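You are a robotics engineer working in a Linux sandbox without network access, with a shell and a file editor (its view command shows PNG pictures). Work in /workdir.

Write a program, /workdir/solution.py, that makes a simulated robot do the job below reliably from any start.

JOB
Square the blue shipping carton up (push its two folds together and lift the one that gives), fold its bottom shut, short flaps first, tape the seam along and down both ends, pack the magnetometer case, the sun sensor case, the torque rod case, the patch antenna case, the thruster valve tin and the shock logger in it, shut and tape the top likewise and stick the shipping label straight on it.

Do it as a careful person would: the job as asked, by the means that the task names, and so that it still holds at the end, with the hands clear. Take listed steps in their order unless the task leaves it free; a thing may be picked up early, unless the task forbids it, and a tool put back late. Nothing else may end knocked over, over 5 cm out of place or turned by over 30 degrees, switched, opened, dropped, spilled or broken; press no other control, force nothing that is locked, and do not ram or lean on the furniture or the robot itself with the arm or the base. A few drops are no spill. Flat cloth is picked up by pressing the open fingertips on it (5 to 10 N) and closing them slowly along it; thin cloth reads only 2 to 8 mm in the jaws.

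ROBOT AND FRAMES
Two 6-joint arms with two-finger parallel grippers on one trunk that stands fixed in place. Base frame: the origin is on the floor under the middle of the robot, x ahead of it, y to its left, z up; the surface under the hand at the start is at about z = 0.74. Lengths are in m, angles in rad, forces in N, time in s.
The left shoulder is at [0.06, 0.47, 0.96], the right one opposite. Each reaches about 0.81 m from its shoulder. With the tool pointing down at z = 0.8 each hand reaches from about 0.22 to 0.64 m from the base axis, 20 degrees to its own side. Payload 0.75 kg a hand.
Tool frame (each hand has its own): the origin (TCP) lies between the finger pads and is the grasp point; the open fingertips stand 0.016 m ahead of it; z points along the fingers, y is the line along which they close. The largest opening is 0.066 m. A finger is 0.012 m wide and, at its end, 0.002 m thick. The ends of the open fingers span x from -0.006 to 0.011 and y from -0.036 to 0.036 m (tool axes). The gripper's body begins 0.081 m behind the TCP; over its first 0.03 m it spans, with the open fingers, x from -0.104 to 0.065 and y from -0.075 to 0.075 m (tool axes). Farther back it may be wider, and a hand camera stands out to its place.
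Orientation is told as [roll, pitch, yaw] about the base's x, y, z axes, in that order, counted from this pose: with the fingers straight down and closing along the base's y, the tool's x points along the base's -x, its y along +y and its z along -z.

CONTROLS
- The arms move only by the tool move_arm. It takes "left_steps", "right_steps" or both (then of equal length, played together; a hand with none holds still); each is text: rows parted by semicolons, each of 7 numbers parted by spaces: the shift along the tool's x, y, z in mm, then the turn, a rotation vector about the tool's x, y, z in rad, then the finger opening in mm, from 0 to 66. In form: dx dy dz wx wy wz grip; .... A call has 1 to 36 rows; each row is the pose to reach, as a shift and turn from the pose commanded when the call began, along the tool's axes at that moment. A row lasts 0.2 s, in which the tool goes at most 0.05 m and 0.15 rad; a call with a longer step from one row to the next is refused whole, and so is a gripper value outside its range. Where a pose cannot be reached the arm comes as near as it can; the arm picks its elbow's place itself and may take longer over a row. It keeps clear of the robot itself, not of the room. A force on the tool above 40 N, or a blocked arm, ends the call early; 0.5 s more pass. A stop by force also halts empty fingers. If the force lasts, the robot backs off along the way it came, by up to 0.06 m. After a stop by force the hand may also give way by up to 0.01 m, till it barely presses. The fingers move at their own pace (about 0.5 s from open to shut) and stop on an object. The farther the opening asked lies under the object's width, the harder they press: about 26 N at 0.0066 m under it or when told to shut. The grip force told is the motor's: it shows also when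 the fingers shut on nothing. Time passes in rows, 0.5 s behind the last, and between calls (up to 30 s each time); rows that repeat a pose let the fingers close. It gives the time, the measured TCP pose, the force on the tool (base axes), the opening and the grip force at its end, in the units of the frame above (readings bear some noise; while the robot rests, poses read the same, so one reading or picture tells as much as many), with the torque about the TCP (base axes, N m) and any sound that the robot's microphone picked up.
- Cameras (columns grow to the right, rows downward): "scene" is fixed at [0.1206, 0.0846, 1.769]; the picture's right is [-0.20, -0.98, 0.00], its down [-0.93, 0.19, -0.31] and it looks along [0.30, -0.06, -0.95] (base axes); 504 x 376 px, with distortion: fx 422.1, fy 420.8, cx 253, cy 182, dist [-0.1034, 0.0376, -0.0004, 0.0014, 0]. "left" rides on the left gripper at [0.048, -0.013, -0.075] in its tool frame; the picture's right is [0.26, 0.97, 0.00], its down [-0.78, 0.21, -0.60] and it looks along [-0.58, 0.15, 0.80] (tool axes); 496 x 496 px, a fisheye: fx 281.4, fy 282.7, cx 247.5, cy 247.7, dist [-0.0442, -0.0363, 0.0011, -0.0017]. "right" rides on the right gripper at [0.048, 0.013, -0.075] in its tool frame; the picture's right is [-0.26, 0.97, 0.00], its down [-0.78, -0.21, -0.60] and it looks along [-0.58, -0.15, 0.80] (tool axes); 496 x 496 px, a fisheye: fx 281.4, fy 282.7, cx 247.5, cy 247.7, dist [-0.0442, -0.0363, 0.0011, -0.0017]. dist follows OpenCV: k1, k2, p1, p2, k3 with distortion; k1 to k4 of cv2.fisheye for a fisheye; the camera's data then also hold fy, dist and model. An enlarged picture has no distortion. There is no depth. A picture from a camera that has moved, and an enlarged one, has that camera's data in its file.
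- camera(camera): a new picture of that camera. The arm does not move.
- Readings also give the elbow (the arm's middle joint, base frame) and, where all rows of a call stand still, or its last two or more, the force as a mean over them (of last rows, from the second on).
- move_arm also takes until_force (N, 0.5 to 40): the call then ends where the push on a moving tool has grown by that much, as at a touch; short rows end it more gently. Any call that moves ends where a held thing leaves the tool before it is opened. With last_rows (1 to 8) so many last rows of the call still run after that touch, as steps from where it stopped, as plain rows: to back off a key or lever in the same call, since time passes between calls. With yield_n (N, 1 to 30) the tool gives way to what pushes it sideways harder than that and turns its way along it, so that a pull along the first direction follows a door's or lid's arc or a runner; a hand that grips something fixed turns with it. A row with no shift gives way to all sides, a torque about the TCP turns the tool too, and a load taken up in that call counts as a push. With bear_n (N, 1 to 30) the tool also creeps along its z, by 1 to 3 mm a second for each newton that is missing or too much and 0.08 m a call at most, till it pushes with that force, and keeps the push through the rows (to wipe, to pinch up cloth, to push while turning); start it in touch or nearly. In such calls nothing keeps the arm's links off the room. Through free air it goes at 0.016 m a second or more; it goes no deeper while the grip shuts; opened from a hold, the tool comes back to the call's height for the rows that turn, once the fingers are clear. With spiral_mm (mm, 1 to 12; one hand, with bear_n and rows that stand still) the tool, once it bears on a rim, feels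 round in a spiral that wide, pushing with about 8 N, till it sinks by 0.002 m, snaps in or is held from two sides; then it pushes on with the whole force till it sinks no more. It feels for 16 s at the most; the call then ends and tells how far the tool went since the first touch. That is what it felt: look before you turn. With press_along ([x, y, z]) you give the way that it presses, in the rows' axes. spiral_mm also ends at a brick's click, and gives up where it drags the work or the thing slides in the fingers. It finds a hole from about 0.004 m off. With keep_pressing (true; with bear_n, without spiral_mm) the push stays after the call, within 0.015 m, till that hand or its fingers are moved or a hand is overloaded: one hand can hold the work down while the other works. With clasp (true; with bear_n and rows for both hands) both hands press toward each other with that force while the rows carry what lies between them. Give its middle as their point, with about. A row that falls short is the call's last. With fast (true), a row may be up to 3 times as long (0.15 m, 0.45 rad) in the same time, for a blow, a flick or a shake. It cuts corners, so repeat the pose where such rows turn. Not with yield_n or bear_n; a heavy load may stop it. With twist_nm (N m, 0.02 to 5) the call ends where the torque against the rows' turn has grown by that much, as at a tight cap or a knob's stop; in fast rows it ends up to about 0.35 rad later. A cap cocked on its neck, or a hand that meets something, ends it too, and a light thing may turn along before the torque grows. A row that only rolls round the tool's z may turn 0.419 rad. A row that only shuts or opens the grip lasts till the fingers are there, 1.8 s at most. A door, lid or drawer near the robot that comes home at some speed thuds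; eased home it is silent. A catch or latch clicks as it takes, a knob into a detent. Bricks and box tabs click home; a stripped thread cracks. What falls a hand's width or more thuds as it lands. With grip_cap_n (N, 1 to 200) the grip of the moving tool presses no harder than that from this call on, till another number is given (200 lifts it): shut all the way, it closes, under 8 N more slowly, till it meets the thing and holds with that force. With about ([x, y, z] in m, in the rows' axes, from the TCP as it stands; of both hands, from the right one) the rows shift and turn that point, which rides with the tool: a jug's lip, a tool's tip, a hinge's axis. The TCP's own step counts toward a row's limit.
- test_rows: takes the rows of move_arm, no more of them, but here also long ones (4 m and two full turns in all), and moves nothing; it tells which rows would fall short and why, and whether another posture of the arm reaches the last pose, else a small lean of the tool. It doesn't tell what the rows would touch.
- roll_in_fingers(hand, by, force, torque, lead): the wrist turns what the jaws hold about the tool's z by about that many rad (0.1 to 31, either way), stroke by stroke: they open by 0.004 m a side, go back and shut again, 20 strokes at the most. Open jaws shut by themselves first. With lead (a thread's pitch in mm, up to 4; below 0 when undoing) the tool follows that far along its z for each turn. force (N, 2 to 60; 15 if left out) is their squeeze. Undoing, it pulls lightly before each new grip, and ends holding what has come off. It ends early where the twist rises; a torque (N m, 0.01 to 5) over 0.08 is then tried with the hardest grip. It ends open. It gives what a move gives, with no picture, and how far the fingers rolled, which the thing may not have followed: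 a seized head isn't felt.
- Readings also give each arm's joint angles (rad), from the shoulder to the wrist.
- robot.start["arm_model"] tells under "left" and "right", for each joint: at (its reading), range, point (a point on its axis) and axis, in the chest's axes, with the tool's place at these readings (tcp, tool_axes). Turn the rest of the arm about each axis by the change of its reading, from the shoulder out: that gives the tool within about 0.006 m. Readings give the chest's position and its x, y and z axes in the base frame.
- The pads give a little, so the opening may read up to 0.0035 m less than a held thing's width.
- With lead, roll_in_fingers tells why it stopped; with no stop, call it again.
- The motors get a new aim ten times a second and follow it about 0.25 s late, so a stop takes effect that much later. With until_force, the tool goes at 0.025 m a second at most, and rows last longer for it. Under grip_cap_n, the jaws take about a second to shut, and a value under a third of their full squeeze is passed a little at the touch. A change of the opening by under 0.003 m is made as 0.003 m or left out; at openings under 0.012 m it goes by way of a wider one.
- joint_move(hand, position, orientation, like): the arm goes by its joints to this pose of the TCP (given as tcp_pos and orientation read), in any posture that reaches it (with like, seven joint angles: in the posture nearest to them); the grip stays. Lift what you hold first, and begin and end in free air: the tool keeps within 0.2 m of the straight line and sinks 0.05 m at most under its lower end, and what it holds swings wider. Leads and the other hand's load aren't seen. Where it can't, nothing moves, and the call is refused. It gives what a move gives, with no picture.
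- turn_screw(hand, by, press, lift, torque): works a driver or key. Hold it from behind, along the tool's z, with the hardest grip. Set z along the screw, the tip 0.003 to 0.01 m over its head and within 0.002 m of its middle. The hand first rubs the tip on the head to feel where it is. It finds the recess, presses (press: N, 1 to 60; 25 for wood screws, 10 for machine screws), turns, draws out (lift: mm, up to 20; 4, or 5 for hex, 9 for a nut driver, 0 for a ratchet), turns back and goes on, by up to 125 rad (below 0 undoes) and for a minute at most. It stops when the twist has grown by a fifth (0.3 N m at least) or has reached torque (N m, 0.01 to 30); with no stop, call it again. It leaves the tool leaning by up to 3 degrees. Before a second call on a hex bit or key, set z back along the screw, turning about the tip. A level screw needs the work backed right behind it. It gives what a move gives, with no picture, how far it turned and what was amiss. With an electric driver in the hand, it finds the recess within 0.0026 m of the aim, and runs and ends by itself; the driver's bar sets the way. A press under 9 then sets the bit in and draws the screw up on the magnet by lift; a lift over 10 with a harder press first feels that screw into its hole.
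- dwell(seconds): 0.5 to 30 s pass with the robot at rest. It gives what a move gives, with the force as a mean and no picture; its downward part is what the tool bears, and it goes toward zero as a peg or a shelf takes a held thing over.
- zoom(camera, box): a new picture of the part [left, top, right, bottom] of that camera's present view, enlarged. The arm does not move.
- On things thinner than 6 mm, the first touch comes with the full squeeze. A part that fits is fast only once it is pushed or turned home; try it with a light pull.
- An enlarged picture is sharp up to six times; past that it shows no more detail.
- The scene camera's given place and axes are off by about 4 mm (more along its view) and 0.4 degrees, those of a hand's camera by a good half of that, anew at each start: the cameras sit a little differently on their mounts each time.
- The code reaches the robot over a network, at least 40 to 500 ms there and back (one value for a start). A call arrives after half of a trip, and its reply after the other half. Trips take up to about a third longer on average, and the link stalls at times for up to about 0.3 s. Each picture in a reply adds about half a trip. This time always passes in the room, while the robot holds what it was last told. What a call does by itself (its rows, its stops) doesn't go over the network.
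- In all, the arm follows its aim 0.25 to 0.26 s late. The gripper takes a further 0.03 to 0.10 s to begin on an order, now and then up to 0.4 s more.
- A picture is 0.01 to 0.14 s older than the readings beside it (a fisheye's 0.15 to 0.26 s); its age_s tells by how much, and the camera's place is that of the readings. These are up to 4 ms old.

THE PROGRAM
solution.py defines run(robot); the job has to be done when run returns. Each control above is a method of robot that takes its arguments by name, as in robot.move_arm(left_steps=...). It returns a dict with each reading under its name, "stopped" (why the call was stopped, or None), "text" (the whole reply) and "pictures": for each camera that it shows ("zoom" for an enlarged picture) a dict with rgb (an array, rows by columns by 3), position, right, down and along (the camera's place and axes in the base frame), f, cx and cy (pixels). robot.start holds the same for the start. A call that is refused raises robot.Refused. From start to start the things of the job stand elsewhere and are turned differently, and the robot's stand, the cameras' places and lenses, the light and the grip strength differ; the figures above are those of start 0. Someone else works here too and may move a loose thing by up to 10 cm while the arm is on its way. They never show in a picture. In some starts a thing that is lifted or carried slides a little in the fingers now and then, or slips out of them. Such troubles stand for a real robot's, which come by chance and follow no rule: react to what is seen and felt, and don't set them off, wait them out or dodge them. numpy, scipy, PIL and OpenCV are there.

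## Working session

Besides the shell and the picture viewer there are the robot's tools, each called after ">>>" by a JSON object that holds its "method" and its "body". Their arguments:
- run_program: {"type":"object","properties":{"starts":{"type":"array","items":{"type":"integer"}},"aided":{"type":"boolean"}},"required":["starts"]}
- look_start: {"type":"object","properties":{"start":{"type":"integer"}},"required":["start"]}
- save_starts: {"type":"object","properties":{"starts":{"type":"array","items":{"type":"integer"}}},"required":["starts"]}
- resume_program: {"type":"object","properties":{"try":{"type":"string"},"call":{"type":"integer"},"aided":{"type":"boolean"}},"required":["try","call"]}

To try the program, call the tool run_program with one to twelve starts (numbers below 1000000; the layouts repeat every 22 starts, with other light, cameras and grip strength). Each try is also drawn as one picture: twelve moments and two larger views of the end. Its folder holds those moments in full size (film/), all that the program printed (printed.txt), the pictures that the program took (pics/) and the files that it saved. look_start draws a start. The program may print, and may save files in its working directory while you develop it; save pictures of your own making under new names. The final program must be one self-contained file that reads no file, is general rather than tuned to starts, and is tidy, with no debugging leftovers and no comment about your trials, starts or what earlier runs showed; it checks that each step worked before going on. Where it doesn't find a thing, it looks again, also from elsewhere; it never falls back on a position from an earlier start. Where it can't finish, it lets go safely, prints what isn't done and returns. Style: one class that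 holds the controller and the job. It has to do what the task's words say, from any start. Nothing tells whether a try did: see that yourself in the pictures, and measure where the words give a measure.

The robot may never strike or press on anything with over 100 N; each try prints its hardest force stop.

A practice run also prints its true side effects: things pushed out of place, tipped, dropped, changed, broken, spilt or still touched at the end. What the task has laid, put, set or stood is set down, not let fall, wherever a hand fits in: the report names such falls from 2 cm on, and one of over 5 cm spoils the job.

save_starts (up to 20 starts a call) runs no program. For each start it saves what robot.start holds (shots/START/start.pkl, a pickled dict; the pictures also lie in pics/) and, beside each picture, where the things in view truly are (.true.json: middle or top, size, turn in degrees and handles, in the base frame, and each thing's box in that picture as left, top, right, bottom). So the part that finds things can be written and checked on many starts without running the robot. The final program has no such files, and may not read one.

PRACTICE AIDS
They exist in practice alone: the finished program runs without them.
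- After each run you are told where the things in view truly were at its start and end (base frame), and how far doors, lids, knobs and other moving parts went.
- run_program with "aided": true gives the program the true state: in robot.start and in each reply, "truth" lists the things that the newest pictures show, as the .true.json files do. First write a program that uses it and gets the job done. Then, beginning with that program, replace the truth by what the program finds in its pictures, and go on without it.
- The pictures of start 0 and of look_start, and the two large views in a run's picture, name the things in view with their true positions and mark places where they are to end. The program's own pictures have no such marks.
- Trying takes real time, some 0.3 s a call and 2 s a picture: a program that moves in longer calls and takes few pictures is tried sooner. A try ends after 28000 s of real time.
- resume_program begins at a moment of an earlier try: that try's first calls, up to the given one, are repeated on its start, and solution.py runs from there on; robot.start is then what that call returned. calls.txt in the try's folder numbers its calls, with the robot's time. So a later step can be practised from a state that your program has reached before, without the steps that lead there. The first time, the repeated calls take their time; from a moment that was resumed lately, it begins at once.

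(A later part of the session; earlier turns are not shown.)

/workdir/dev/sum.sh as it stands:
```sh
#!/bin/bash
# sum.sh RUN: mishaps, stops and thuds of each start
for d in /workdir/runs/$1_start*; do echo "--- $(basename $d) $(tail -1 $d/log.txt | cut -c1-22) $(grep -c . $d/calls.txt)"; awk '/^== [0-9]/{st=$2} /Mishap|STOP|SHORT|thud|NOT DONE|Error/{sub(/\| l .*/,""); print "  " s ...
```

>>> {"method": "run_program", "body": {"starts": [132,133,134,135,136,137,138,139,140,141,142,143]}}

```text
start 132: the program ran to its end; ended at 1440 s after 577 calls; force stops 0; side effects: none; picture: runs/133_start132/film.png
truly, at the start (base frame, m): blue shipping carton middle [0.391, -0.018, 0.742], turned -96.0 degrees; magnetometer case middle [0.532, 0.235, 0.754], turned -41.0 degrees; blue shipping carton inside top [0.346, -0.013, 0.828], turned -96.0 degrees; sun sensor case middle [0.585, 0.082, 0.753], turned 87.0 degrees; torque rod case middle [0.401, 0.359, 0.754], turned -23.0 degrees; patch antenna case middle [0.442, 0.158, 0.751], turned 100.0 degrees; thruster valve tin middle [0.303, 0.316, 0.756], turned 8.0 degrees; shock logger middle [0.333, 0.212, 0.75], turned 44.0 degrees; shipping label middle [0.658, -0.362, 0.815], turned -92.0 degrees; blue shipping carton back wall middle [0.374, -0.187, 0.752], turned to 178.0 degrees (shut 90.0, open 0.0); blue shipping carton back bottom flap middle [0.28, -0.177, 0.752], turned to 0.0 degrees (shut 90.0, open 0.0); blue shipping carton front bottom flap middle [0.297, -0.008, 0.742], turned to 0.0 degrees (shut 90.0, open 0.0); blue shipping carton left wall middle [0.394, 0.017, 0.749], turned to 2.0 degrees (shut 90.0, open 0.0); blue shipping carton left bottom flap middle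 [0.305, 0.026, 0.749], turned to 0.0 degrees (shut 90.0, open 0.0); blue shipping carton back top flap middle [0.467, -0.196, 0.752], turned to 0.0 degrees (shut 90.0, open 0.0); blue shipping carton front top flap middle [0.484, -0.027, 0.742], turned to 0.0 degrees (shut 90.0, open 0.0)
truly, at the end (base frame, m): blue shipping carton middle [0.402, -0.029, 0.792], turned -25.0 degrees; magnetometer case middle [0.445, -0.106, 0.761], turned 151.0 degrees; sun sensor case middle [0.372, -0.069, 0.758], turned 155.0 degrees; torque rod case middle [0.407, -0.161, 0.761], turned 158.0 degrees; patch antenna case middle [0.304, -0.034, 0.758], turned 71.0 degrees; thruster valve tin middle [0.33, -0.13, 0.762], turned 70.0 degrees; shock logger middle [0.274, -0.097, 0.757], turned -30.0 degrees; shipping label middle [0.345, -0.141, 0.846], turned 65.0 degrees
truly, parts that move: blue shipping carton back wall turns from 90 (shut) to 0 (open) degrees: 178 at the start, 45 to 178 on the way, 89.1 at the end; blue shipping carton back bottom flap turns from 90 (shut) to 0 (open) degrees: 0 at the start, -1.8 to 90.3 on the way, 90 at the end; blue shipping carton front bottom flap turns from 90 (shut) to 0 (open) degrees: 0 at the start, -0.3 to 90.3 on the way, 90 at the end; blue shipping carton left wall turns from 90 (shut) to 0 (open) degrees: 2 at the start, 2 to 92.1 on the way, 90.9 at the end; blue shipping carton left bottom flap turns from 90 (shut) to 0 (open) degrees: 0 at the start, 0 to 150.7 on the way, 89.7 at the end; blue shipping carton back top flap turns from 90 (shut) to 0 (open) degrees: 0 at the start, -1.1 to 90.3 on the way, 90 at the end; blue shipping carton front top flap turns from 90 (shut) to 0 (open) degrees: 0 at the start, -0.9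 to 90.3 on the way, 90.1 at the end; blue shipping carton left top flap turns from 90 (shut) to 0 (open) degrees: 0 at the start, 0 to 143.6 on the way, 89.8 at the end

start 133: the program ran to its end; ended at 1566 s after 621 calls; force stops 0; side effects: none; picture: runs/133_start133/film.png
truly, at the start (base frame, m): blue shipping carton middle [0.402, -0.063, 0.742], turned -87.0 degrees; magnetometer case middle [0.589, 0.076, 0.754], turned 91.0 degrees; blue shipping carton inside top [0.357, -0.066, 0.828], turned -87.0 degrees; sun sensor case middle [0.314, 0.209, 0.753], turned -7.0 degrees; torque rod case middle [0.447, 0.349, 0.754], turned 2.0 degrees; patch antenna case middle [0.415, 0.176, 0.751], turned 110.0 degrees; thruster valve tin middle [0.501, 0.227, 0.756], turned -138.0 degrees; shock logger middle [0.319, 0.351, 0.75], turned 152.0 degrees; shipping label middle [0.68, -0.469, 0.815], turned -72.0 degrees; blue shipping carton back bottom flap middle [0.318, -0.238, 0.752], turned to 0.0 degrees (shut 90.0, open 0.0); blue shipping carton front bottom flap middle [0.308, -0.069, 0.742], turned to 0.0 degrees (shut 90.0, open 0.0); blue shipping carton left bottom flap middle [0.31, -0.034, 0.749], turned to 0.0 degrees (shut 90.0, open 0.0); blue shipping carton back wall middle [0.412, -0.233, 0.752], turned to 178.0 degrees (shut 90.0, open 0.0); blue shipping carton left wall middle [0.4, -0.028, 0.749], turned to 2.0 degrees (shut 90.0, open 0.0); blue shipping carton back top flap middle [0.506, -0.228, 0.752], turned to 0.0 degrees (shut 90.0, open 0.0); blue shipping carton front top flap middle [0.496, -0.058, 0.742], turned to 0.0 degrees (shut 90.0, open 0.0)
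truly, at the end (base frame, m): blue shipping carton middle [0.393, -0.022, 0.792], turned -29.0 degrees; magnetometer case middle [0.427, -0.099, 0.761], turned 155.0 degrees; blue shipping carton inside top [0.351, -0.098, 0.748], turned -29.0 degrees; sun sensor case middle [0.363, -0.059, 0.758], turned 150.0 degrees; torque rod case middle [0.39, -0.156, 0.761], turned 157.0 degrees; patch antenna case middle [0.292, -0.018, 0.758], turned -24.0 degrees; thruster valve tin middle [0.318, -0.124, 0.761], turned 102.0 degrees; shock logger middle [0.257, -0.083, 0.757], turned 146.0 degrees; shipping label middle [0.325, -0.128, 0.845], turned 61.0 degrees; red tape gun middle [0.436, -0.492, 0.769], turned 21.0 degrees
truly, parts that move: blue shipping carton back bottom flap turns from 90 (shut) to 0 (open) degrees: 0 at the start, 0 to 90.3 on the way, 90 at the end; blue shipping carton front bottom flap turns from 90 (shut) to 0 (open) degrees: 0 at the start, -0.3 to 90.3 on the way, 90 at the end; blue shipping carton left bottom flap turns from 90 (shut) to 0 (open) degrees: 0 at the start, 0 to 149.6 on the way, 89.7 at the end; blue shipping carton back wall turns from 90 (shut) to 0 (open) degrees: 178 at the start, 45 to 178 on the way, 89.4 at the end; blue shipping carton left wall turns from 90 (shut) to 0 (open) degrees: 2 at the start, 2 to 92.1 on the way, 90.6 at the end; blue shipping carton back top flap turns from 90 (shut) to 0 (open) degrees: 0 at the start, -1.9 to 90.3 on the way, 89.9 at the end; blue shipping carton front top flap turns from 90 (shut) to 0 (open) degrees: 0 at the start, 0 to 90.3 on the way, 90.1 at the end; blue shipping carton left top flap turns from 90 (shut) to 0 (open) degrees: 0 at the start, 0 to 143.6 on the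 way, 89.8 at the end
NOT DONE stick the label on

start 134: the program ran to its end; ended at 1411 s after 555 calls; force stops 0; side effects: none; picture: runs/133_start134/film.png
truly, at the start (base frame, m): blue shipping carton middle [0.418, 0.073, 0.742], turned -103.0 degrees; magnetometer case middle [0.372, 0.307, 0.754], turned 64.0 degrees; blue shipping carton inside top [0.374, 0.082, 0.828], turned -103.0 degrees; sun sensor case middle [0.615, 0.26, 0.753], turned -177.0 degrees; torque rod case middle [0.668, 0.43, 0.754], turned -19.0 degrees; patch antenna case middle [0.534, 0.287, 0.751], turned 175.0 degrees; thruster valve tin middle [0.454, 0.323, 0.756], turned -95.0 degrees; shock logger middle [0.411, 0.509, 0.75], turned -163.0 degrees; shipping label middle [0.696, -0.346, 0.815], turned -66.0 degrees; blue shipping carton back bottom flap middle [0.288, -0.072, 0.752], turned to 0.0 degrees (shut 90.0, open 0.0); blue shipping carton front bottom flap middle [0.326, 0.093, 0.742], turned to 0.0 degrees (shut 90.0, open 0.0); blue shipping carton back wall middle [0.38, -0.093, 0.752], turned to 178.0 degrees (shut 90.0, open 0.0); blue shipping carton left bottom flap middle [0.338, 0.127, 0.749], turned to 0.0 degrees (shut 90.0, open 0.0); blue shipping carton left wall middle [0.426, 0.107, 0.749], turned to 2.0 degrees (shut 90.0, open 0.0); blue shipping carton back top flap middle [0.471, -0.114, 0.752], turned to 0.0 degrees (shut 90.0, open 0.0); blue shipping carton front top flap middle [0.509, 0.052, 0.742], turned to 0.0 degrees (shut 90.0, open 0.0)
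truly, at the end (base frame, m): blue shipping carton middle [0.399, -0.023, 0.792], turned -27.0 degrees; magnetometer case middle [0.441, -0.1, 0.761], turned 149.0 degrees; blue shipping carton inside top [0.36, -0.1, 0.748], turned -27.0 degrees; sun sensor case middle [0.371, -0.06, 0.758], turned 153.0 degrees; torque rod case middle [0.396, -0.16, 0.761], turned -25.0 degrees; patch antenna case middle [0.303, -0.026, 0.758], turned -111.0 degrees; thruster valve tin middle [0.324, -0.125, 0.762], turned -41.0 degrees; shock logger middle [0.27, -0.088, 0.757], turned 147.0 degrees; shipping label middle [0.343, -0.135, 0.845], turned 63.0 degrees
truly, parts that move: blue shipping carton back bottom flap turns from 90 (shut) to 0 (open) degrees: 0 at the start, -0.5 to 90.3 on the way, 90 at the end; blue shipping carton front bottom flap turns from 90 (shut) to 0 (open) degrees: 0 at the start, 0 to 90.4 on the way, 90 at the end; blue shipping carton back wall turns from 90 (shut) to 0 (open) degrees: 178 at the start, 45 to 178 on the way, 89.1 at the end; blue shipping carton left bottom flap turns from 90 (shut) to 0 (open) degrees: 0 at the start, 0 to 149 on the way, 89.7 at the end; blue shipping carton left wall turns from 90 (shut) to 0 (open) degrees: 2 at the start, 2 to 92.2 on the way, 90.9 at the end; blue shipping carton back top flap turns from 90 (shut) to 0 (open) degrees: 0 at the start, -2.2 to 90.3 on the way, 90 at the end; blue shipping carton front top flap turns from 90 (shut) to 0 (open) degrees: 0 at the start, -0.1 to 90.3 on the way, 90.2 at the end; blue shipping carton left top flap turns from 90 (shut) to 0 (open) degrees: 0 at the start, 0 to 143.6 on the way, 89.9 at the end

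start 135: the program ran to its end; ended at 1504 s after 613 calls; force stops 0; side effects: none; picture: runs/133_start135/film.png
truly, at the start (base frame, m): blue shipping carton middle [0.47, 0.005, 0.742], turned -90.0 degrees; magnetometer case middle [0.64, 0.16, 0.754], turned -96.0 degrees; blue shipping carton inside top [0.425, 0.005, 0.828], turned -90.0 degrees; sun sensor case middle [0.371, 0.182, 0.753], turned 134.0 degrees; torque rod case middle [0.575, 0.305, 0.754], turned 88.0 degrees; patch antenna case middle [0.5, 0.313, 0.751], turned -145.0 degrees; thruster valve tin middle [0.651, 0.271, 0.756], turned 103.0 degrees; shock logger middle [0.383, 0.393, 0.75], turned -32.0 degrees; shipping label middle [0.735, -0.4, 0.815], turned -90.0 degrees; blue shipping carton left bottom flap middle [0.38, 0.04, 0.749], turned to 0.0 degrees (shut 90.0, open 0.0); blue shipping carton left wall middle [0.47, 0.04, 0.749], turned to 2.0 degrees (shut 90.0, open 0.0); blue shipping carton left top flap middle [0.56, 0.04, 0.749], turned to 0.0 degrees (shut 90.0, open 0.0); blue shipping carton front bottom flap middle [0.376, 0.005, 0.742], turned to 0.0 degrees (shut 90.0, open 0.0); blue shipping carton back bottom flap middle [0.376, -0.165, 0.752], turned to 0.0 degrees (shut 90.0, open 0.0); blue shipping carton front top flap middle [0.564, 0.005, 0.742], turned to 0.0 degrees (shut 90.0, open 0.0); blue shipping carton back wall middle [0.47, -0.165, 0.752], turned to 178.0 degrees (shut 90.0, open 0.0)
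truly, at the end (base frame, m): blue shipping carton middle [0.422, -0.024, 0.792], turned -28.0 degrees; magnetometer case middle [0.467, -0.106, 0.761], turned -32.0 degrees; blue shipping carton inside top [0.382, -0.101, 0.748], turned -28.0 degrees; sun sensor case middle [0.397, -0.061, 0.758], turned 153.0 degrees; torque rod case middle [0.419, -0.157, 0.761], turned 158.0 degrees; patch antenna case middle [0.326, -0.026, 0.758], turned -112.0 degrees; thruster valve tin middle [0.349, -0.129, 0.761], turned -110.0 degrees; shock logger middle [0.294, -0.09, 0.757], turned 147.0 degrees; shipping label middle [0.36, -0.132, 0.845], turned 62.0 degrees
truly, parts that move: blue shipping carton left bottom flap turns from 90 (shut) to 0 (open) degrees: 0 at the start, 0 to 149.5 on the way, 89.7 at the end; blue shipping carton left wall turns from 90 (shut) to 0 (open) degrees: 2 at the start, 2 to 92.1 on the way, 90.8 at the end; blue shipping carton left top flap turns from 90 (shut) to 0 (open) degrees: 0 at the start, 0 to 143.6 on the way, 89.9 at the end; blue shipping carton front bottom flap turns from 90 (shut) to 0 (open) degrees: 0 at the start, -0.1 to 90.3 on the way, 90 at the end; blue shipping carton back bottom flap turns from 90 (shut) to 0 (open) degrees: 0 at the start, 0 to 90.3 on the way, 90 at the end; blue shipping carton front top flap turns from 90 (shut) to 0 (open) degrees: 0 at the start, 0 to 90.3 on the way, 90.2 at the end; blue shipping carton back wall turns from 90 (shut) to 0 (open) degrees: 178 at the start, 45 to 178 on the way, 89.2 at the end; blue shipping carton back top flap turns from 90 (shut) to 0 (open) degrees: 0 at the start, -1.5 to 90.3 on the way, 90 at the end

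start 136: the program ran to its end; ended at 1532 s after 576 calls; force stops 0; side effects: none; picture: runs/133_start136/film.png
truly, at the start (base frame, m): blue shipping carton middle [0.355, 0.014, 0.742], turned -77.0 degrees; magnetometer case middle [0.452, 0.347, 0.754], turned 130.0 degrees; blue shipping carton inside top [0.311, 0.004, 0.828], turned -77.0 degrees; sun sensor case middle [0.295, 0.361, 0.753], turned -83.0 degrees; torque rod case middle [0.651, 0.191, 0.754], turned -94.0 degrees; patch antenna case middle [0.435, 0.251, 0.751], turned -99.0 degrees; thruster valve tin middle [0.584, 0.301, 0.756], turned -6.0 degrees; shock logger middle [0.367, 0.467, 0.75], turned 113.0 degrees; shipping label middle [0.728, -0.36, 0.815], turned -74.0 degrees; blue shipping carton back wall middle [0.392, -0.152, 0.752], turned to 178.0 degrees (shut 90.0, open 0.0); blue shipping carton back bottom flap middle [0.301, -0.173, 0.752], turned to 0.0 degrees (shut 90.0, open 0.0); blue shipping carton front bottom flap middle [0.263, -0.007, 0.742], turned to 0.0 degrees (shut 90.0, open 0.0); blue shipping carton left wall middle [0.347, 0.048, 0.749], turned to 2.0 degrees (shut 90.0, open 0.0); blue shipping carton left bottom flap middle [0.259, 0.028, 0.749], turned to 0.0 degrees (shut 90.0, open 0.0); blue shipping carton back top flap middle [0.484, -0.131, 0.752], turned to 0.0 degrees (shut 90.0, open 0.0); blue shipping carton front top flap middle [0.446, 0.034, 0.742], turned to 0.0 degrees (shut 90.0, open 0.0)
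truly, at the end (base frame, m): blue shipping carton middle [0.394, -0.028, 0.792], turned -31.0 degrees; magnetometer case middle [0.43, -0.11, 0.761], turned 145.0 degrees; blue shipping carton inside top [0.349, -0.102, 0.748], turned -31.0 degrees; sun sensor case middle [0.366, -0.066, 0.758], turned 148.0 degrees; torque rod case middle [0.385, -0.167, 0.761], turned -28.0 degrees; patch antenna case middle [0.297, -0.026, 0.758], turned 155.0 degrees; thruster valve tin middle [0.316, -0.125, 0.761], turned 48.0 degrees; shock logger middle [0.26, -0.086, 0.757], turned -37.0 degrees; shipping label middle [0.324, -0.135, 0.845], turned 59.0 degrees
truly, parts that move: blue shipping carton back wall turns from 90 (shut) to 0 (open) degrees: 178 at the start, 45 to 178 on the way, 89.2 at the end; blue shipping carton back bottom flap turns from 90 (shut) to 0 (open) degrees: 0 at the start, 0 to 90.3 on the way, 90 at the end; blue shipping carton front bottom flap turns from 90 (shut) to 0 (open) degrees: 0 at the start, 0 to 90.3 on the way, 90 at the end; blue shipping carton left wall turns from 90 (shut) to 0 (open) degrees: 2 at the start, 2 to 92.1 on the way, 90.8 at the end; blue shipping carton left bottom flap turns from 90 (shut) to 0 (open) degrees: 0 at the start, 0 to 149.3 on the way, 89.7 at the end; blue shipping carton back top flap turns from 90 (shut) to 0 (open) degrees: 0 at the start, -1.1 to 90.3 on the way, 90 at the end; blue shipping carton front top flap turns from 90 (shut) to 0 (open) degrees: 0 at the start, -0.3 to 90.3 on the way, 90.2 at the end; blue shipping carton left top flap turns from 90 (shut) to 0 (open) degrees: 0 at the start, 0 to 143.6 on the way, 89.9 at the end

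start 137: the program ran to its end; ended at 1360 s after 564 calls; force stops 0; side effects: none; picture: runs/133_start137/film.png
truly, at the start (base frame, m): blue shipping carton middle [0.358, 0.023, 0.742], turned -89.0 degrees; magnetometer case middle [0.479, 0.206, 0.754], turned -82.0 degrees; blue shipping carton inside top [0.314, 0.022, 0.828], turned -89.0 degrees; sun sensor case middle [0.447, 0.359, 0.753], turned 106.0 degrees; torque rod case middle [0.589, 0.176, 0.754], turned -20.0 degrees; patch antenna case middle [0.486, 0.456, 0.751], turned 139.0 degrees; thruster valve tin middle [0.39, 0.237, 0.756], turned 4.0 degrees; shock logger middle [0.347, 0.336, 0.75], turned 145.0 degrees; shipping label middle [0.727, -0.324, 0.815], turned -91.0 degrees; blue shipping carton left wall middle [0.357, 0.058, 0.749], turned to 2.0 degrees (shut 90.0, open 0.0); blue shipping carton front bottom flap middle [0.264, 0.021, 0.742], turned to 0.0 degrees (shut 90.0, open 0.0); blue shipping carton left bottom flap middle [0.268, 0.056, 0.749], turned to 0.0 degrees (shut 90.0, open 0.0); blue shipping carton back wall middle [0.362, -0.147, 0.752], turned to 178.0 degrees (shut 90.0, open 0.0); blue shipping carton front top flap middle [0.452, 0.025, 0.742], turned to 0.0 degrees (shut 90.0, open 0.0); blue shipping carton left top flap middle [0.447, 0.06, 0.749], turned to 0.0 degrees (shut 90.0, open 0.0); blue shipping carton back bottom flap middle [0.268, -0.149, 0.752], turned to 0.0 degrees (shut 90.0, open 0.0)
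truly, at the end (base frame, m): blue shipping carton middle [0.385, -0.029, 0.792], turned -34.0 degrees; magnetometer case middle [0.42, -0.112, 0.761], turned -38.0 degrees; blue shipping carton inside top [0.337, -0.101, 0.748], turned -34.0 degrees; sun sensor case middle [0.354, -0.065, 0.758], turned -34.0 degrees; patch antenna case middle [0.292, -0.023, 0.758], turned 62.0 degrees; thruster valve tin middle [0.305, -0.125, 0.759], turned -165.0 degrees; shock logger middle [0.253, -0.084, 0.757], turned 140.0 degrees; shipping label middle [0.31, -0.134, 0.846], turned 56.0 degrees
truly, parts that move: blue shipping carton left wall turns from 90 (shut) to 0 (open) degrees: 2 at the start, 2 to 92.1 on the way, 90.8 at the end; blue shipping carton front bottom flap turns from 90 (shut) to 0 (open) degrees: 0 at the start, 0 to 90.3 on the way, 90 at the end; blue shipping carton left bottom flap turns from 90 (shut) to 0 (open) degrees: 0 at the start, 0 to 149.5 on the way, 89.8 at the end; blue shipping carton back wall turns from 90 (shut) to 0 (open) degrees: 178 at the start, 45 to 178 on the way, 89.2 at the end; blue shipping carton front top flap turns from 90 (shut) to 0 (open) degrees: 0 at the start, -0.2 to 90.3 on the way, 90 at the end; blue shipping carton left top flap turns from 90 (shut) to 0 (open) degrees: 0 at the start, 0 to 143.6 on the way, 89.7 at the end; blue shipping carton back bottom flap turns from 90 (shut) to 0 (open) degrees: 0 at the start, 0 to 90.3 on the way, 90 at the end; blue shipping carton back top flap turns from 90 (shut) to 0 (open) degrees: 0 at the start, -1.6 to 90.3 on the way, 90 at the end

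start 138: the program ran to its end; ended at 688 s after 504 calls; force stops 0; side effects: none; picture: runs/133_start138/film.png
truly, at the start (base frame, m): blue shipping carton middle [0.423, 0.058, 0.742], turned -85.0 degrees; magnetometer case middle [0.492, 0.458, 0.754], turned 11.0 degrees; blue shipping carton inside top [0.379, 0.054, 0.828], turned -85.0 degrees; sun sensor case middle [0.303, 0.261, 0.753], turned 77.0 degrees; torque rod case middle [0.519, 0.311, 0.754], turned -170.0 degrees; patch antenna case middle [0.646, 0.377, 0.751], turned 22.0 degrees; thruster valve tin middle [0.382, 0.253, 0.756], turned -108.0 degrees; shock logger middle [0.355, 0.379, 0.75], turned -54.0 degrees; shipping label middle [0.76, -0.315, 0.815], turned -128.0 degrees; blue shipping carton front bottom flap middle [0.33, 0.05, 0.742], turned to 0.0 degrees (shut 90.0, open 0.0); blue shipping carton left bottom flap middle [0.33, 0.085, 0.749], turned to 0.0 degrees (shut 90.0, open 0.0); blue shipping carton back bottom flap middle [0.344, -0.119, 0.752], turned to 0.0 degrees (shut 90.0, open 0.0); blue shipping carton left wall middle [0.42, 0.093, 0.749], turned to 2.0 degrees (shut 90.0, open 0.0); blue shipping carton back wall middle [0.438, -0.111, 0.752], turned to 178.0 degrees (shut 90.0, open 0.0); blue shipping carton left top flap middle [0.51, 0.101, 0.749], turned to 0.0 degrees (shut 90.0, open 0.0); blue shipping carton front top flap middle [0.517, 0.066, 0.742], turned to 0.0 degrees (shut 90.0, open 0.0)
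truly, at the end (base frame, m): blue shipping carton middle [0.411, -0.067, 0.742], turned -91.0 degrees; magnetometer case middle [0.492, 0.458, 0.754], turned 11.0 degrees; blue shipping carton inside top [0.367, -0.066, 0.828], turned -91.0 degrees; sun sensor case middle [0.303, 0.261, 0.753], turned 77.0 degrees; torque rod case middle [0.519, 0.311, 0.754], turned -170.0 degrees; patch antenna case middle [0.646, 0.377, 0.751], turned 22.0 degrees; thruster valve tin middle [0.382, 0.253, 0.756], turned -108.0 degrees; shock logger middle [0.355, 0.379, 0.75], turned -54.0 degrees; shipping label middle [0.76, -0.315, 0.815], turned -128.0 degrees
truly, parts that move: blue shipping carton front bottom flap turns from 90 (shut) to 0 (open) degrees: 0 at the start, 0 to 0.1 on the way, 0.1 at the end; blue shipping carton left bottom flap turns from 90 (shut) to 0 (open) degrees: 0 at the start, 0 to 0 on the way, 0 at the end; blue shipping carton back bottom flap turns from 90 (shut) to 0 (open) degrees: 0 at the start, 0 to 0 on the way, 0 at the end; blue shipping carton left wall turns from 90 (shut) to 0 (open) degrees: 2 at the start, 2 to 91.6 on the way, 91.6 at the end; blue shipping carton back wall turns from 90 (shut) to 0 (open) degrees: 178 at the start, 45 to 178 on the way, 88.4 at the end; blue shipping carton left top flap turns from 90 (shut) to 0 (open) degrees: 0 at the start, 0 to 0 on the way, 0 at the end; blue shipping carton front top flap turns from 90 (shut) to 0 (open) degrees: 0 at the start, 0 to 0.1 on the way, 0.1 at the end; blue shipping carton back top flap turns from 90 (shut) to 0 (open) degrees: 0 at the start, 0 to 0 on the way, 0 at the end
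NOT DONE stand it bottom up

start 139: the program ran to its end; ended at 1446 s after 565 calls; force stops 0; side effects: none; picture: runs/133_start139/film.png
truly, at the start (base frame, m): blue shipping carton middle [0.379, 0.074, 0.742], turned -55.0 degrees; magnetometer case middle [0.307, 0.268, 0.754], turned -166.0 degrees; blue shipping carton inside top [0.342, 0.049, 0.828], turned -55.0 degrees; sun sensor case middle [0.552, 0.356, 0.753], turned 92.0 degrees; torque rod case middle [0.553, 0.223, 0.754], turned 79.0 degrees; patch antenna case middle [0.644, 0.179, 0.751], turned -129.0 degrees; thruster valve tin middle [0.355, 0.476, 0.756], turned 112.0 degrees; shock logger middle [0.286, 0.362, 0.75], turned 60.0 degrees; shipping label middle [0.67, -0.311, 0.815], turned -101.0 degrees; blue shipping carton front bottom flap middle [0.301, 0.02, 0.742], turned to 0.0 degrees (shut 90.0, open 0.0); blue shipping carton left bottom flap middle [0.285, 0.052, 0.749], turned to 0.0 degrees (shut 90.0, open 0.0); blue shipping carton back bottom flap middle [0.398, -0.119, 0.752], turned to 0.0 degrees (shut 90.0, open 0.0); blue shipping carton left wall middle [0.359, 0.103, 0.749], turned to 2.0 degrees (shut 90.0, open 0.0); blue shipping carton back wall middle [0.475, -0.066, 0.752], turned to 178.0 degrees (shut 90.0, open 0.0); blue shipping carton front top flap middle [0.456, 0.127, 0.742], turned to 0.0 degrees (shut 90.0, open 0.0); blue shipping carton left top flap middle [0.432, 0.154, 0.749], turned to 0.0 degrees (shut 90.0, open 0.0)
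truly, at the end (base frame, m): blue shipping carton middle [0.383, -0.026, 0.792], turned -24.0 degrees; magnetometer case middle [0.432, -0.103, 0.761], turned -28.0 degrees; blue shipping carton inside top [0.349, -0.106, 0.748], turned -24.0 degrees; sun sensor case middle [0.359, -0.069, 0.758], turned -23.0 degrees; torque rod case middle [0.392, -0.163, 0.761], turned 163.0 degrees; patch antenna case middle [0.289, -0.037, 0.758], turned 67.0 degrees; thruster valve tin middle [0.32, -0.137, 0.759], turned -179.0 degrees; shock logger middle [0.262, -0.108, 0.757], turned -22.0 degrees; shipping label middle [0.324, -0.137, 0.845], turned 66.0 degrees
truly, parts that move: blue shipping carton front bottom flap turns from 90 (shut) to 0 (open) degrees: 0 at the start, 0 to 90.3 on the way, 90 at the end; blue shipping carton left bottom flap turns from 90 (shut) to 0 (open) degrees: 0 at the start, 0 to 148 on the way, 89.7 at the end; blue shipping carton back bottom flap turns from 90 (shut) to 0 (open) degrees: 0 at the start, -0.3 to 90.3 on the way, 90 at the end; blue shipping carton left wall turns from 90 (shut) to 0 (open) degrees: 2 at the start, 2 to 92.1 on the way, 90.8 at the end; blue shipping carton back wall turns from 90 (shut) to 0 (open) degrees: 178 at the start, 45 to 178 on the way, 89.2 at the end; blue shipping carton front top flap turns from 90 (shut) to 0 (open) degrees: 0 at the start, -0.7 to 90.3 on the way, 90.2 at the end; blue shipping carton left top flap turns from 90 (shut) to 0 (open) degrees: 0 at the start, 0 to 143.6 on the way, 89.9 at the end; blue shipping carton back top flap turns from 90 (shut) to 0 (open) degrees: 0 at the start, -1.1 to 90.3 on the way, 90 at the end

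start 140: the program ran to its end; ended at 1726 s after 639 calls; force stops 0; side effects: none; picture: runs/133_start140/film.png
truly, at the start (base frame, m): blue shipping carton middle [0.396, -0.042, 0.742], turned -89.0 degrees; magnetometer case middle [0.553, 0.166, 0.754], turned 115.0 degrees; blue shipping carton inside top [0.351, -0.043, 0.828], turned -89.0 degrees; sun sensor case middle [0.293, 0.323, 0.753], turned 84.0 degrees; torque rod case middle [0.381, 0.162, 0.754], turned 129.0 degrees; patch antenna case middle [0.48, 0.294, 0.751], turned 128.0 degrees; thruster valve tin middle [0.368, 0.384, 0.756], turned -117.0 degrees; shock logger middle [0.284, 0.19, 0.75], turned 113.0 degrees; shipping label middle [0.678, -0.421, 0.815], turned -109.0 degrees; blue shipping carton front bottom flap middle [0.302, -0.043, 0.742], turned to 0.0 degrees (shut 90.0, open 0.0); blue shipping carton left bottom flap middle [0.305, -0.008, 0.749], turned to 0.0 degrees (shut 90.0, open 0.0); blue shipping carton left wall middle [0.395, -0.007, 0.749], turned to 2.0 degrees (shut 90.0, open 0.0); blue shipping carton back bottom flap middle [0.304, -0.213, 0.752], turned to 0.0 degrees (shut 90.0, open 0.0); blue shipping carton back wall middle [0.398, -0.212, 0.752], turned to 178.0 degrees (shut 90.0, open 0.0); blue shipping carton left top flap middle [0.485, -0.006, 0.749], turned to 0.0 degrees (shut 90.0, open 0.0); blue shipping carton front top flap middle [0.49, -0.041, 0.742], turned to 0.0 degrees (shut 90.0, open 0.0)
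truly, at the end (base frame, m): blue shipping carton middle [0.401, -0.025, 0.792], turned -25.0 degrees; magnetometer case middle [0.444, -0.102, 0.761], turned 152.0 degrees; blue shipping carton inside top [0.365, -0.104, 0.748], turned -25.0 degrees; sun sensor case middle [0.377, -0.064, 0.758], turned -24.0 degrees; torque rod case middle [0.407, -0.157, 0.761], turned 161.0 degrees; patch antenna case middle [0.306, -0.033, 0.758], turned 71.0 degrees; thruster valve tin middle [0.334, -0.132, 0.761], turned 126.0 degrees; shock logger middle [0.278, -0.1, 0.757], turned -25.0 degrees; shipping label middle [0.344, -0.137, 0.845], turned 64.0 degrees; red tape gun middle [0.389, -0.443, 0.769], turned 24.0 degrees
truly, parts that move: blue shipping carton front bottom flap turns from 90 (shut) to 0 (open) degrees: 0 at the start, -0.3 to 90.3 on the way, 90 at the end; blue shipping carton left bottom flap turns from 90 (shut) to 0 (open) degrees: 0 at the start, 0 to 150.6 on the way, 89.7 at the end; blue shipping carton left wall turns from 90 (shut) to 0 (open) degrees: 2 at the start, 2 to 99 on the way, 90.7 at the end; blue shipping carton back bottom flap turns from 90 (shut) to 0 (open) degrees: 0 at the start, -0.1 to 90.3 on the way, 90 at the end; blue shipping carton back wall turns from 90 (shut) to 0 (open) degrees: 178 at the start, 45 to 178 on the way, 89.3 at the end; blue shipping carton left top flap turns from 90 (shut) to 0 (open) degrees: 0 at the start, 0 to 143.6 on the way, 89.9 at the end; blue shipping carton front top flap turns from 90 (shut) to 0 (open) degrees: 0 at the start, -0.2 to 90.3 on the way, 90.2 at the end; blue shipping carton back top flap turns from 90 (shut) to 0 (open) degrees: 0 at the start, -1.9 to 90.3 on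 the way, 90 at the end

start 141: the program ran to its end; ended at 1510 s after 601 calls; force stops 0; side effects: none; picture: runs/133_start141/film.png
truly, at the start (base frame, m): blue shipping carton middle [0.349, -0.078, 0.742], turned -73.0 degrees; magnetometer case middle [0.572, -0.044, 0.754], turned -29.0 degrees; blue shipping carton inside top [0.306, -0.091, 0.828], turned -73.0 degrees; sun sensor case middle [0.438, 0.152, 0.753], turned 23.0 degrees; torque rod case middle [0.387, 0.322, 0.754], turned -88.0 degrees; patch antenna case middle [0.525, 0.33, 0.751], turned 83.0 degrees; thruster valve tin middle [0.591, 0.186, 0.756], turned 72.0 degrees; shock logger middle [0.433, 0.23, 0.75], turned 7.0 degrees; shipping label middle [0.687, -0.4, 0.815], turned -109.0 degrees; blue shipping carton back wall middle [0.397, -0.241, 0.752], turned to 178.0 degrees (shut 90.0, open 0.0); blue shipping carton back bottom flap middle [0.307, -0.268, 0.752], turned to 0.0 degrees (shut 90.0, open 0.0); blue shipping carton back top flap middle [0.487, -0.214, 0.752], turned to 0.0 degrees (shut 90.0, open 0.0); blue shipping carton left wall middle [0.338, -0.044, 0.749], turned to 2.0 degrees (shut 90.0, open 0.0); blue shipping carton front bottom flap middle [0.259, -0.105, 0.742], turned to 0.0 degrees (shut 90.0, open 0.0); blue shipping carton front top flap middle [0.438, -0.051, 0.742], turned to 0.0 degrees (shut 90.0, open 0.0); blue shipping carton left bottom flap middle [0.252, -0.07, 0.749], turned to 0.0 degrees (shut 90.0, open 0.0)
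truly, at the end (base frame, m): blue shipping carton middle [0.394, -0.033, 0.792], turned -32.0 degrees; blue shipping carton inside top [0.348, -0.107, 0.748], turned -32.0 degrees; sun sensor case middle [0.367, -0.07, 0.758], turned 148.0 degrees; torque rod case middle [0.38, -0.167, 0.761], turned -26.0 degrees; patch antenna case middle [0.301, -0.033, 0.758], turned 64.0 degrees; thruster valve tin middle [0.315, -0.128, 0.761], turned -52.0 degrees; shock logger middle [0.261, -0.092, 0.757], turned -31.0 degrees; shipping label middle [0.324, -0.137, 0.846], turned 58.0 degrees; red tape gun middle [0.433, -0.479, 0.769], turned 15.0 degrees
truly, parts that move: blue shipping carton back wall turns from 90 (shut) to 0 (open) degrees: 178 at the start, 45 to 178 on the way, 89.4 at the end; blue shipping carton back bottom flap turns from 90 (shut) to 0 (open) degrees: 0 at the start, -0.2 to 90.3 on the way, 90 at the end; blue shipping carton back top flap turns from 90 (shut) to 0 (open) degrees: 0 at the start, -1.8 to 90.3 on the way, 89.9 at the end; blue shipping carton left wall turns from 90 (shut) to 0 (open) degrees: 2 at the start, 2 to 92.1 on the way, 90.6 at the end; blue shipping carton front bottom flap turns from 90 (shut) to 0 (open) degrees: 0 at the start, -0.5 to 90.3 on the way, 90 at the end; blue shipping carton front top flap turns from 90 (shut) to 0 (open) degrees: 0 at the start, 0 to 90.3 on the way, 90.2 at the end; blue shipping carton left bottom flap turns from 90 (shut) to 0 (open) degrees: 0 at the start, 0 to 149.3 on the way, 89.7 at the end; blue shipping carton left top flap turns from 90 (shut) to 0 (open) degrees: 0 at the start, 0 to 143.6 on the way, 89.9 at the end

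start 142: the program ran to its end; ended at 1540 s after 632 calls; force stops 0; side effects: none; picture: runs/133_start142/film.png
truly, at the start (base frame, m): magnetometer case middle [0.652, -0.114, 0.754], turned -83.0 degrees; blue shipping carton inside top [0.311, -0.079, 0.828], turned -84.0 degrees; sun sensor case middle [0.372, 0.159, 0.753], turned -116.0 degrees; torque rod case middle [0.545, 0.074, 0.754], turned -58.0 degrees; patch antenna case middle [0.473, 0.323, 0.751], turned 87.0 degrees; thruster valve tin middle [0.65, 0.142, 0.756], turned 45.0 degrees; shock logger middle [0.539, 0.188, 0.75], turned -88.0 degrees; shipping label middle [0.681, -0.489, 0.815], turned -106.0 degrees; blue shipping carton back wall middle [0.374, -0.243, 0.752], turned to 178.0 degrees (shut 90.0, open 0.0); blue shipping carton back bottom flap middle [0.28, -0.253, 0.752], turned to 0.0 degrees (shut 90.0, open 0.0); blue shipping carton back top flap middle [0.467, -0.233, 0.752], turned to 0.0 degrees (shut 90.0, open 0.0); blue shipping carton left wall middle [0.352, -0.039, 0.749], turned to 2.0 degrees (shut 90.0, open 0.0); blue shipping carton front bottom flap middle [0.262, -0.084, 0.742], turned to 0.0 degrees (shut 90.0, open 0.0); blue shipping carton front top flap middle [0.449, -0.064, 0.742], turned to 0.0 degrees (shut 90.0, open 0.0); blue shipping carton left bottom flap middle [0.262, -0.049, 0.749], turned to 0.0 degrees (shut 90.0, open 0.0); blue shipping carton left top flap middle [0.441, -0.03, 0.749], turned to 0.0 degrees (shut 90.0, open 0.0)
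truly, at the end (base frame, m): blue shipping carton middle [0.396, -0.032, 0.792], turned -33.0 degrees; blue shipping carton inside top [0.349, -0.105, 0.748], turned -33.0 degrees; sun sensor case middle [0.365, -0.066, 0.758], turned 147.0 degrees; torque rod case middle [0.387, -0.166, 0.761], turned 151.0 degrees; patch antenna case middle [0.305, -0.027, 0.758], turned 63.0 degrees; thruster valve tin middle [0.317, -0.127, 0.761], turned 55.0 degrees; shock logger middle [0.271, -0.089, 0.757], turned 149.0 degrees; shipping label middle [0.325, -0.135, 0.845], turned 57.0 degrees; red tape gun middle [0.437, -0.489, 0.769], turned 15.0 degrees
truly, parts that move: blue shipping carton back wall turns from 90 (shut) to 0 (open) degrees: 178 at the start, 45 to 178 on the way, 89.2 at the end; blue shipping carton back bottom flap turns from 90 (shut) to 0 (open) degrees: 0 at the start, 0 to 90.3 on the way, 90 at the end; blue shipping carton back top flap turns from 90 (shut) to 0 (open) degrees: 0 at the start, -1.8 to 90.3 on the way, 90.1 at the end; blue shipping carton left wall turns from 90 (shut) to 0 (open) degrees: 2 at the start, 2 to 92.1 on the way, 90.8 at the end; blue shipping carton front bottom flap turns from 90 (shut) to 0 (open) degrees: 0 at the start, -0.1 to 90.3 on the way, 90 at the end; blue shipping carton front top flap turns from 90 (shut) to 0 (open) degrees: 0 at the start, 0 to 90.3 on the way, 90 at the end; blue shipping carton left bottom flap turns from 90 (shut) to 0 (open) degrees: 0 at the start, 0 to 148.3 on the way, 89.7 at the end; blue shipping carton left top flap turns from 90 (shut) to 0 (open) degrees: 0 at the start, 0 to 143.6 on the way, 89.8 at the end

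start 143: the program ran to its end; ended at 1386 s after 569 calls; force stops 0; side effects: none; picture: runs/133_start143/film.png
truly, at the start (base frame, m): blue shipping carton middle [0.359, 0.024, 0.742], turned -90.0 degrees; magnetometer case middle [0.535, 0.258, 0.754], turned 8.0 degrees; blue shipping carton inside top [0.315, 0.024, 0.828], turned -90.0 degrees; sun sensor case middle [0.304, 0.269, 0.753], turned 49.0 degrees; torque rod case middle [0.592, 0.075, 0.754], turned -15.0 degrees; patch antenna case middle [0.317, 0.369, 0.751], turned -156.0 degrees; thruster valve tin middle [0.58, 0.157, 0.756], turned 120.0 degrees; shock logger middle [0.413, 0.256, 0.75], turned 60.0 degrees; shipping label middle [0.75, -0.351, 0.815], turned -60.0 degrees; blue shipping carton front bottom flap middle [0.265, 0.024, 0.742], turned to 0.0 degrees (shut 90.0, open 0.0); blue shipping carton left bottom flap middle [0.269, 0.059, 0.749], turned to 0.0 degrees (shut 90.0, open 0.0); blue shipping carton left wall middle [0.359, 0.059, 0.749], turned to 2.0 degrees (shut 90.0, open 0.0); blue shipping carton back bottom flap middle [0.265, -0.146, 0.752], turned to 0.0 degrees (shut 90.0, open 0.0); blue shipping carton back wall middle [0.359, -0.146, 0.752], turned to 178.0 degrees (shut 90.0, open 0.0); blue shipping carton left top flap middle [0.449, 0.058, 0.749], turned to 0.0 degrees (shut 90.0, open 0.0); blue shipping carton front top flap middle [0.453, 0.023, 0.742], turned to 0.0 degrees (shut 90.0, open 0.0)
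truly, at the end (base frame, m): blue shipping carton middle [0.394, -0.028, 0.792], turned -31.0 degrees; magnetometer case middle [0.435, -0.111, 0.761], turned 146.0 degrees; blue shipping carton inside top [0.349, -0.102, 0.748], turned -31.0 degrees; sun sensor case middle [0.362, -0.062, 0.758], turned -31.0 degrees; patch antenna case middle [0.294, -0.024, 0.758], turned -116.0 degrees; thruster valve tin middle [0.31, -0.12, 0.762], turned 95.0 degrees; shock logger middle [0.261, -0.085, 0.757], turned -30.0 degrees; shipping label middle [0.319, -0.131, 0.845], turned 59.0 degrees
truly, parts that move: blue shipping carton front bottom flap turns from 90 (shut) to 0 (open) degrees: 0 at the start, 0 to 90.4 on the way, 90 at the end; blue shipping carton left bottom flap turns from 90 (shut) to 0 (open) degrees: 0 at the start, 0 to 150.6 on the way, 89.7 at the end; blue shipping carton left wall turns from 90 (shut) to 0 (open) degrees: 2 at the start, 2 to 92.1 on the way, 90.9 at the end; blue shipping carton back bottom flap turns from 90 (shut) to 0 (open) degrees: 0 at the start, 0 to 90.3 on the way, 90 at the end; blue shipping carton back wall turns from 90 (shut) to 0 (open) degrees: 178 at the start, 45 to 178 on the way, 89.1 at the end; blue shipping carton left top flap turns from 90 (shut) to 0 (open) degrees: 0 at the start, 0 to 143.6 on the way, 89.9 at the end; blue shipping carton front top flap turns from 90 (shut) to 0 (open) degrees: 0 at the start, 0 to 90.3 on the way, 90.2 at the end; blue shipping carton back top flap turns from 90 (shut) to 0 (open) degrees: 0 at the start, -1.2 to 90.3 on the way, 90 at the end
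```

```bash
cd /workdir; dev/sum.sh 133; sed -n '/^== 4/,$p' runs/133_start138/log.txt | cut -c1-190 | head -70
```

```text
--- 133_start132 [577] t=1440 end | l [ 577
--- 133_start133 [621] t=1564 end | l [ 621
  2: [55] t=96 STOP stopped in row 8 (left hand): the held thing left the tool; the commanded pose is now the measured o 
  2: Mishap: the patch antenna case slipped out of the left hand.
  9: SHORT 329 ["left hand out of reach, approached as far as the arm can: row 2 (row 2: the arm can't take that pose from this posture; short by 0.026 m and 0.087 rad)"]
  13: SHORT 458 ['left hand out of reach, approached as far as the arm can: row 11 (row 11: joint 5 at its end (1 is at the shoulder); short by 0.004 m and 0.017 rad)']
  16: Mishap: the right hand can't reach [ 0.39 -0.17  0.86].
  16: Mishap: 'shipping label'.
  16: Mishap: 'shipping label'.
  16: Mishap: 'shipping label'.
  16: NOT DONE stick the label on
--- 133_start134 [555] t=1411 end | l [ 555
--- 133_start135 [613] t=1504 end | l [ 613
  14: [482] t=1162 STOP stopped in row 13 (right hand): the held thing left the tool; the commanded pose is now the measured 
  14: Mishap: the tape gun slipped out of the right hand.
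--- 133_start136 [576] t=1532 end | l [ 576
  13: Mishap: the shock logger isn't between the fingers.
--- 133_start137 [564] t=1360 end | l [ 564
  11: Mishap: the patch antenna case isn't between the fingers.
--- 133_start138 [504] t=681 end | l [0 504
  4: Mishap: the torque rod case is nowhere to be seen.
  4: Mishap: the torque rod case is nowhere to be seen.
  4: Mishap: the torque rod case is nowhere to be seen.
  4: Mishap: the torque rod case is nowhere to be seen.
  4: NOT DONE stand it bottom up
--- 133_start139 [565] t=1446 end | l [ 565
--- 133_start140 [639] t=1726 end | l [ 639
  11: [421] t=1120 STOP stopped in row 7 (left hand): the held thing left the tool; the commanded pose is now the measured o 
  11: Mishap: the patch antenna case slipped out of the left hand.
--- 133_start141 [601] t=1510 end | l [ 601
  9: Mishap: the fingers don't get round the sun sensor case.
--- 133_start142 [632] t=1540 end | l [ 632
  7: SHORT 308 ["right hand out of reach, approached as far as the arm can: row 17 (row 17: the arm can't take that pose from this posture; short by 0.017 m and 0.087 rad)"]
  9: [363] t=903 STOP stopped in row 7 (left hand): the held thing left the tool; the commanded pose is now the measured o 
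  9: Mishap: the sun sensor case slipped out of the left hand.
  10: [397] t=962 STOP stopped in row 7 (left hand): the held thing left the tool; the commanded pose is now the measured o 
  10: Mishap: the torque rod case slipped out of the left hand.
--- 133_start143 [569] t=1386 end | l [ 569
== 4 stand it bottom up
  [270] fit magnetometer scene 0.91 [0.492 0.456 0.754] 10.6  
  [270] fit sun scene 1.02 [0.304 0.259 0.753] 77.4  
  [270] fit torque scene 0.00 [0.549 0.316 0.754] 9.9  
  [271] fit torque scene 0.00 [0.549 0.316 0.754] 9.9  
  [281] fit torque left 0.36 [0.534 0.292 0.754] 10.3  [ 2.5  0.3 -0.9 -6.4  1.7 -1.6]
  [283] fit torque left 0.30 [0.468 0.302 0.754] 11.8  [ 2.4  0.2 -0.9 -6.4  1.6 -1.6]
  [288] fit torque left 0.21 [0.438 0.299 0.754] -174.4  [ 2.5  0.3 -0.9 -6.3  1.7 -1.6]
  [293] fit torque left 0.46 [0.569 0.32  0.754] 10.1  [ 2.5  0.2 -0.9 -6.3  1.7 -1.6]
  [298] fit torque left 0.26 [0.547 0.337 0.754] 10.4  [ 2.5  0.3 -0.9 -6.4  1.7 -1.6]
  [300] fit torque left 0.22 [0.476 0.339 0.754] 99.6  [ 2.5  0.3 -0.9 -6.4  1.7 -1.6]
  [305] fit torque left 0.18 [0.519 0.289 0.754] 159.9  [ 2.4  0.2 -0.9 -6.4  1.7 -1.6]
  [307] fit torque left 0.23 [0.441 0.295 0.754] 12.2  [ 2.5  0.3 -0.9 -6.4  1.7 -1.6]
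  [312] fit torque left 0.23 [0.577 0.301 0.754] 10.6  [ 2.4  0.3 -0.9 -6.4  1.7 -1.6]
  [326] fit torque scene 0.32 [ 0.527 -0.397  0.754] 179.4  
  [327] fit torque scene 0.03 [ 0.499 -0.417  0.754] 178.8  
  [328] fit torque scene 0.23 [ 0.486 -0.396  0.754] 179.6  
  [329] fit torque scene 0.05 [ 0.536 -0.452  0.754] 90.2  
Mishap: the torque rod case is nowhere to be seen.
  [331] fit magnetometer scene 0.85 [0.492 0.456 0.754] 10.7  
  [331] fit sun scene 0.98 [0.304 0.259 0.753] 77.6  
  [331] fit torque scene 0.00 [0.549 0.316 0.754] 9.9  
  [332] fit torque scene 0.00 [0.549 0.316 0.754] 9.9  
  [342] fit torque left 0.37 [0.534 0.292 0.754] 10.3  [ 2.5  0.3 -0.9 -6.4  1.7 -1.6]
  [347] fit torque left 0.21 [0.438 0.299 0.754] -174.6  [ 2.5  0.3 -0.9 -6.3  1.7 -1.6]
  [349] fit torque left 0.23 [0.487 0.267 0.754] 96.3  [ 2.5  0.3 -0.8 -6.4  1.8 -1.6]
  [354] fit torque left 0.46 [0.569 0.32  0.754] 10.1  [ 2.5  0.2 -0.9 -6.3  1.7 -1.6]
  [359] fit torque left 0.25 [0.55  0.338 0.754] 10.4  [ 2.5  0.3 -0.9 -6.4  1.7 -1.6]
  [361] fit torque left 0.25 [0.475 0.338 0.754] 100.5  [ 2.5  0.3 -0.9 -6.4  1.7 -1.6]
  [366] fit torque left 0.17 [0.52  0.29  0.754] 159.8  [ 2.4  0.2 -0.9 -6.4  1.7 -1.6]
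  [368] fit torque left 0.23 [0.441 0.296 0.754] 12.0  [ 2.5  0.3 -0.9 -6.4  1.7 -1.6]
  [373] fit torque left 0.20 [0.578 0.301 0.754] 10.6  [ 2.4  0.3 -0.9 -6.4  1.7 -1.6]
  [387] fit torque scene 0.30 [ 0.525 -0.396  0.754] -179.8  
  [388] fit torque scene 0.03 [ 0.499 -0.417  0.754] 178.8  
  [389] fit torque scene 0.19 [ 0.469 -0.393  0.754] 171.5  
  [390] fit torque scene 0.06 [ 0.536 -0.452  0.754] 90.8  
Mishap: the torque rod case is nowhere to be seen.
  [391] fit magnetometer scene 0.89 [0.492 0.456 0.754] 10.7  
  [391] fit sun scene 0.97 [0.304 0.259 0.753] 77.6  
  [391] fit torque scene 0.00 [0.549 0.316 0.754] 9.9  
  [392] fit torque scene 0.00 [0.549 0.316 0.754] 9.9  
  [402] fit torque left 0.38 [0.534 0.292 0.754] 10.2  [ 2.5  0.3 -0.9 -6.4  1.7 -1.6]
  [407] fit torque left 0.21 [0.438 0.299 0.754] -174.1  [ 2.5  0.3 -0.9 -6.3  1.7 -1.6]
  [409] fit torque left 0.22 [0.487 0.267 0.754] 97.4  [ 2.5  0.3 -0.8 -6.4  1.8 -1.6]
  [414] fit torque left 0.46 [0.569 0.32  0.754] 10.0  [ 2.5  0.2 -0.9 -6.3  1.7 -1.6]
  [419] fit torque left 0.25 [0.548 0.337 0.754] 10.3  [ 2.5  0.3 -0.9 -6.4  1.7 -1.6]
  [421] fit torque left 0.23 [0.475 0.338 0.754] 100.2  [ 2.5  0.3 -0.9 -6.4  1.7 -1.6]
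  [426] fit torque left 0.16 [0.519 0.29  0.754] 160.6  [ 2.4  0.3 -0.9 -6.4  1.7 -1.6]
  [431] fit torque left 0.23 [0.576 0.3   0.754] 10.7  [ 2.5  0.3 -0.9 -6.4  1.7 -1.6]
  [445] fit torque scene 0.32 [ 0.527 -0.397  0.754] 179.2  
  [446] fit torque scene 0.03 [ 0.499 -0.417  0.754] 178.8  
  [447] fit torque scene 0.20 [ 0.473 -0.395  0.754] 175.7  
  [448] fit torque scene 0.06 [ 0.532 -0.45   0.754] 85.9  
Mishap: the torque rod case is nowhere to be seen.
  [449] fit magnetometer scene 0.88 [0.492 0.456 0.754] 10.6  
  [449] fit sun scene 0.98 [0.304 0.259 0.753] 77.6  
  [449] fit torque scene 0.00 [0.549 0.316 0.754] 9.9  
  [450] fit torque scene 0.00 [0.549 0.316 0.754] 9.9  
  [460] fit torque left 0.36 [0.525 0.29  0.754] 10.3  [ 2.5  0.3 -0.9 -6.4  1.7 -1.6]
  [465] fit torque left 0.20 [0.438 0.298 0.754] -173.6  [ 2.5  0.3 -0.9 -6.3  1.7 -1.6]
  [470] fit torque left 0.46 [0.569 0.32  0.754] 10.0  [ 2.5  0.2 -0.9 -6.3  1.7 -1.6]
  [475] fit torque left 0.25 [0.548 0.337 0.754] 10.5  [ 2.5  0.3 -0.9 -6.4  1.7 -1.6]
  [480] fit torque left 0.15 [0.52  0.29  0.754] 160.0  [ 2.4  0.3 -0.9 -6.4  1.7 -1.6]
  [482] fit torque left 0.23 [0.441 0.295 0.754] 12.5  [ 2.5  0.3 -0.9 -6.4  1.7 -1.6]
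  [487] fit torque left 0.20 [0.575 0.3   0.754] 10.5  [ 2.5  0.3 -0.9 -6.4  1.7 -1.6]
  [501] fit torque scene 0.32 [ 0.525 -0.397  0.754] 179.3  
  [502] fit torque scene 0.03 [ 0.499 -0.417  0.754] 178.9  
  [503] fit torque scene 0.06 [ 0.535 -0.451  0.754] 89.9  
  [504] fit torque scene 0.17 [ 0.488 -0.36   0.754] 93.3  
Mishap: the torque rod case is nowhere to be seen.
```

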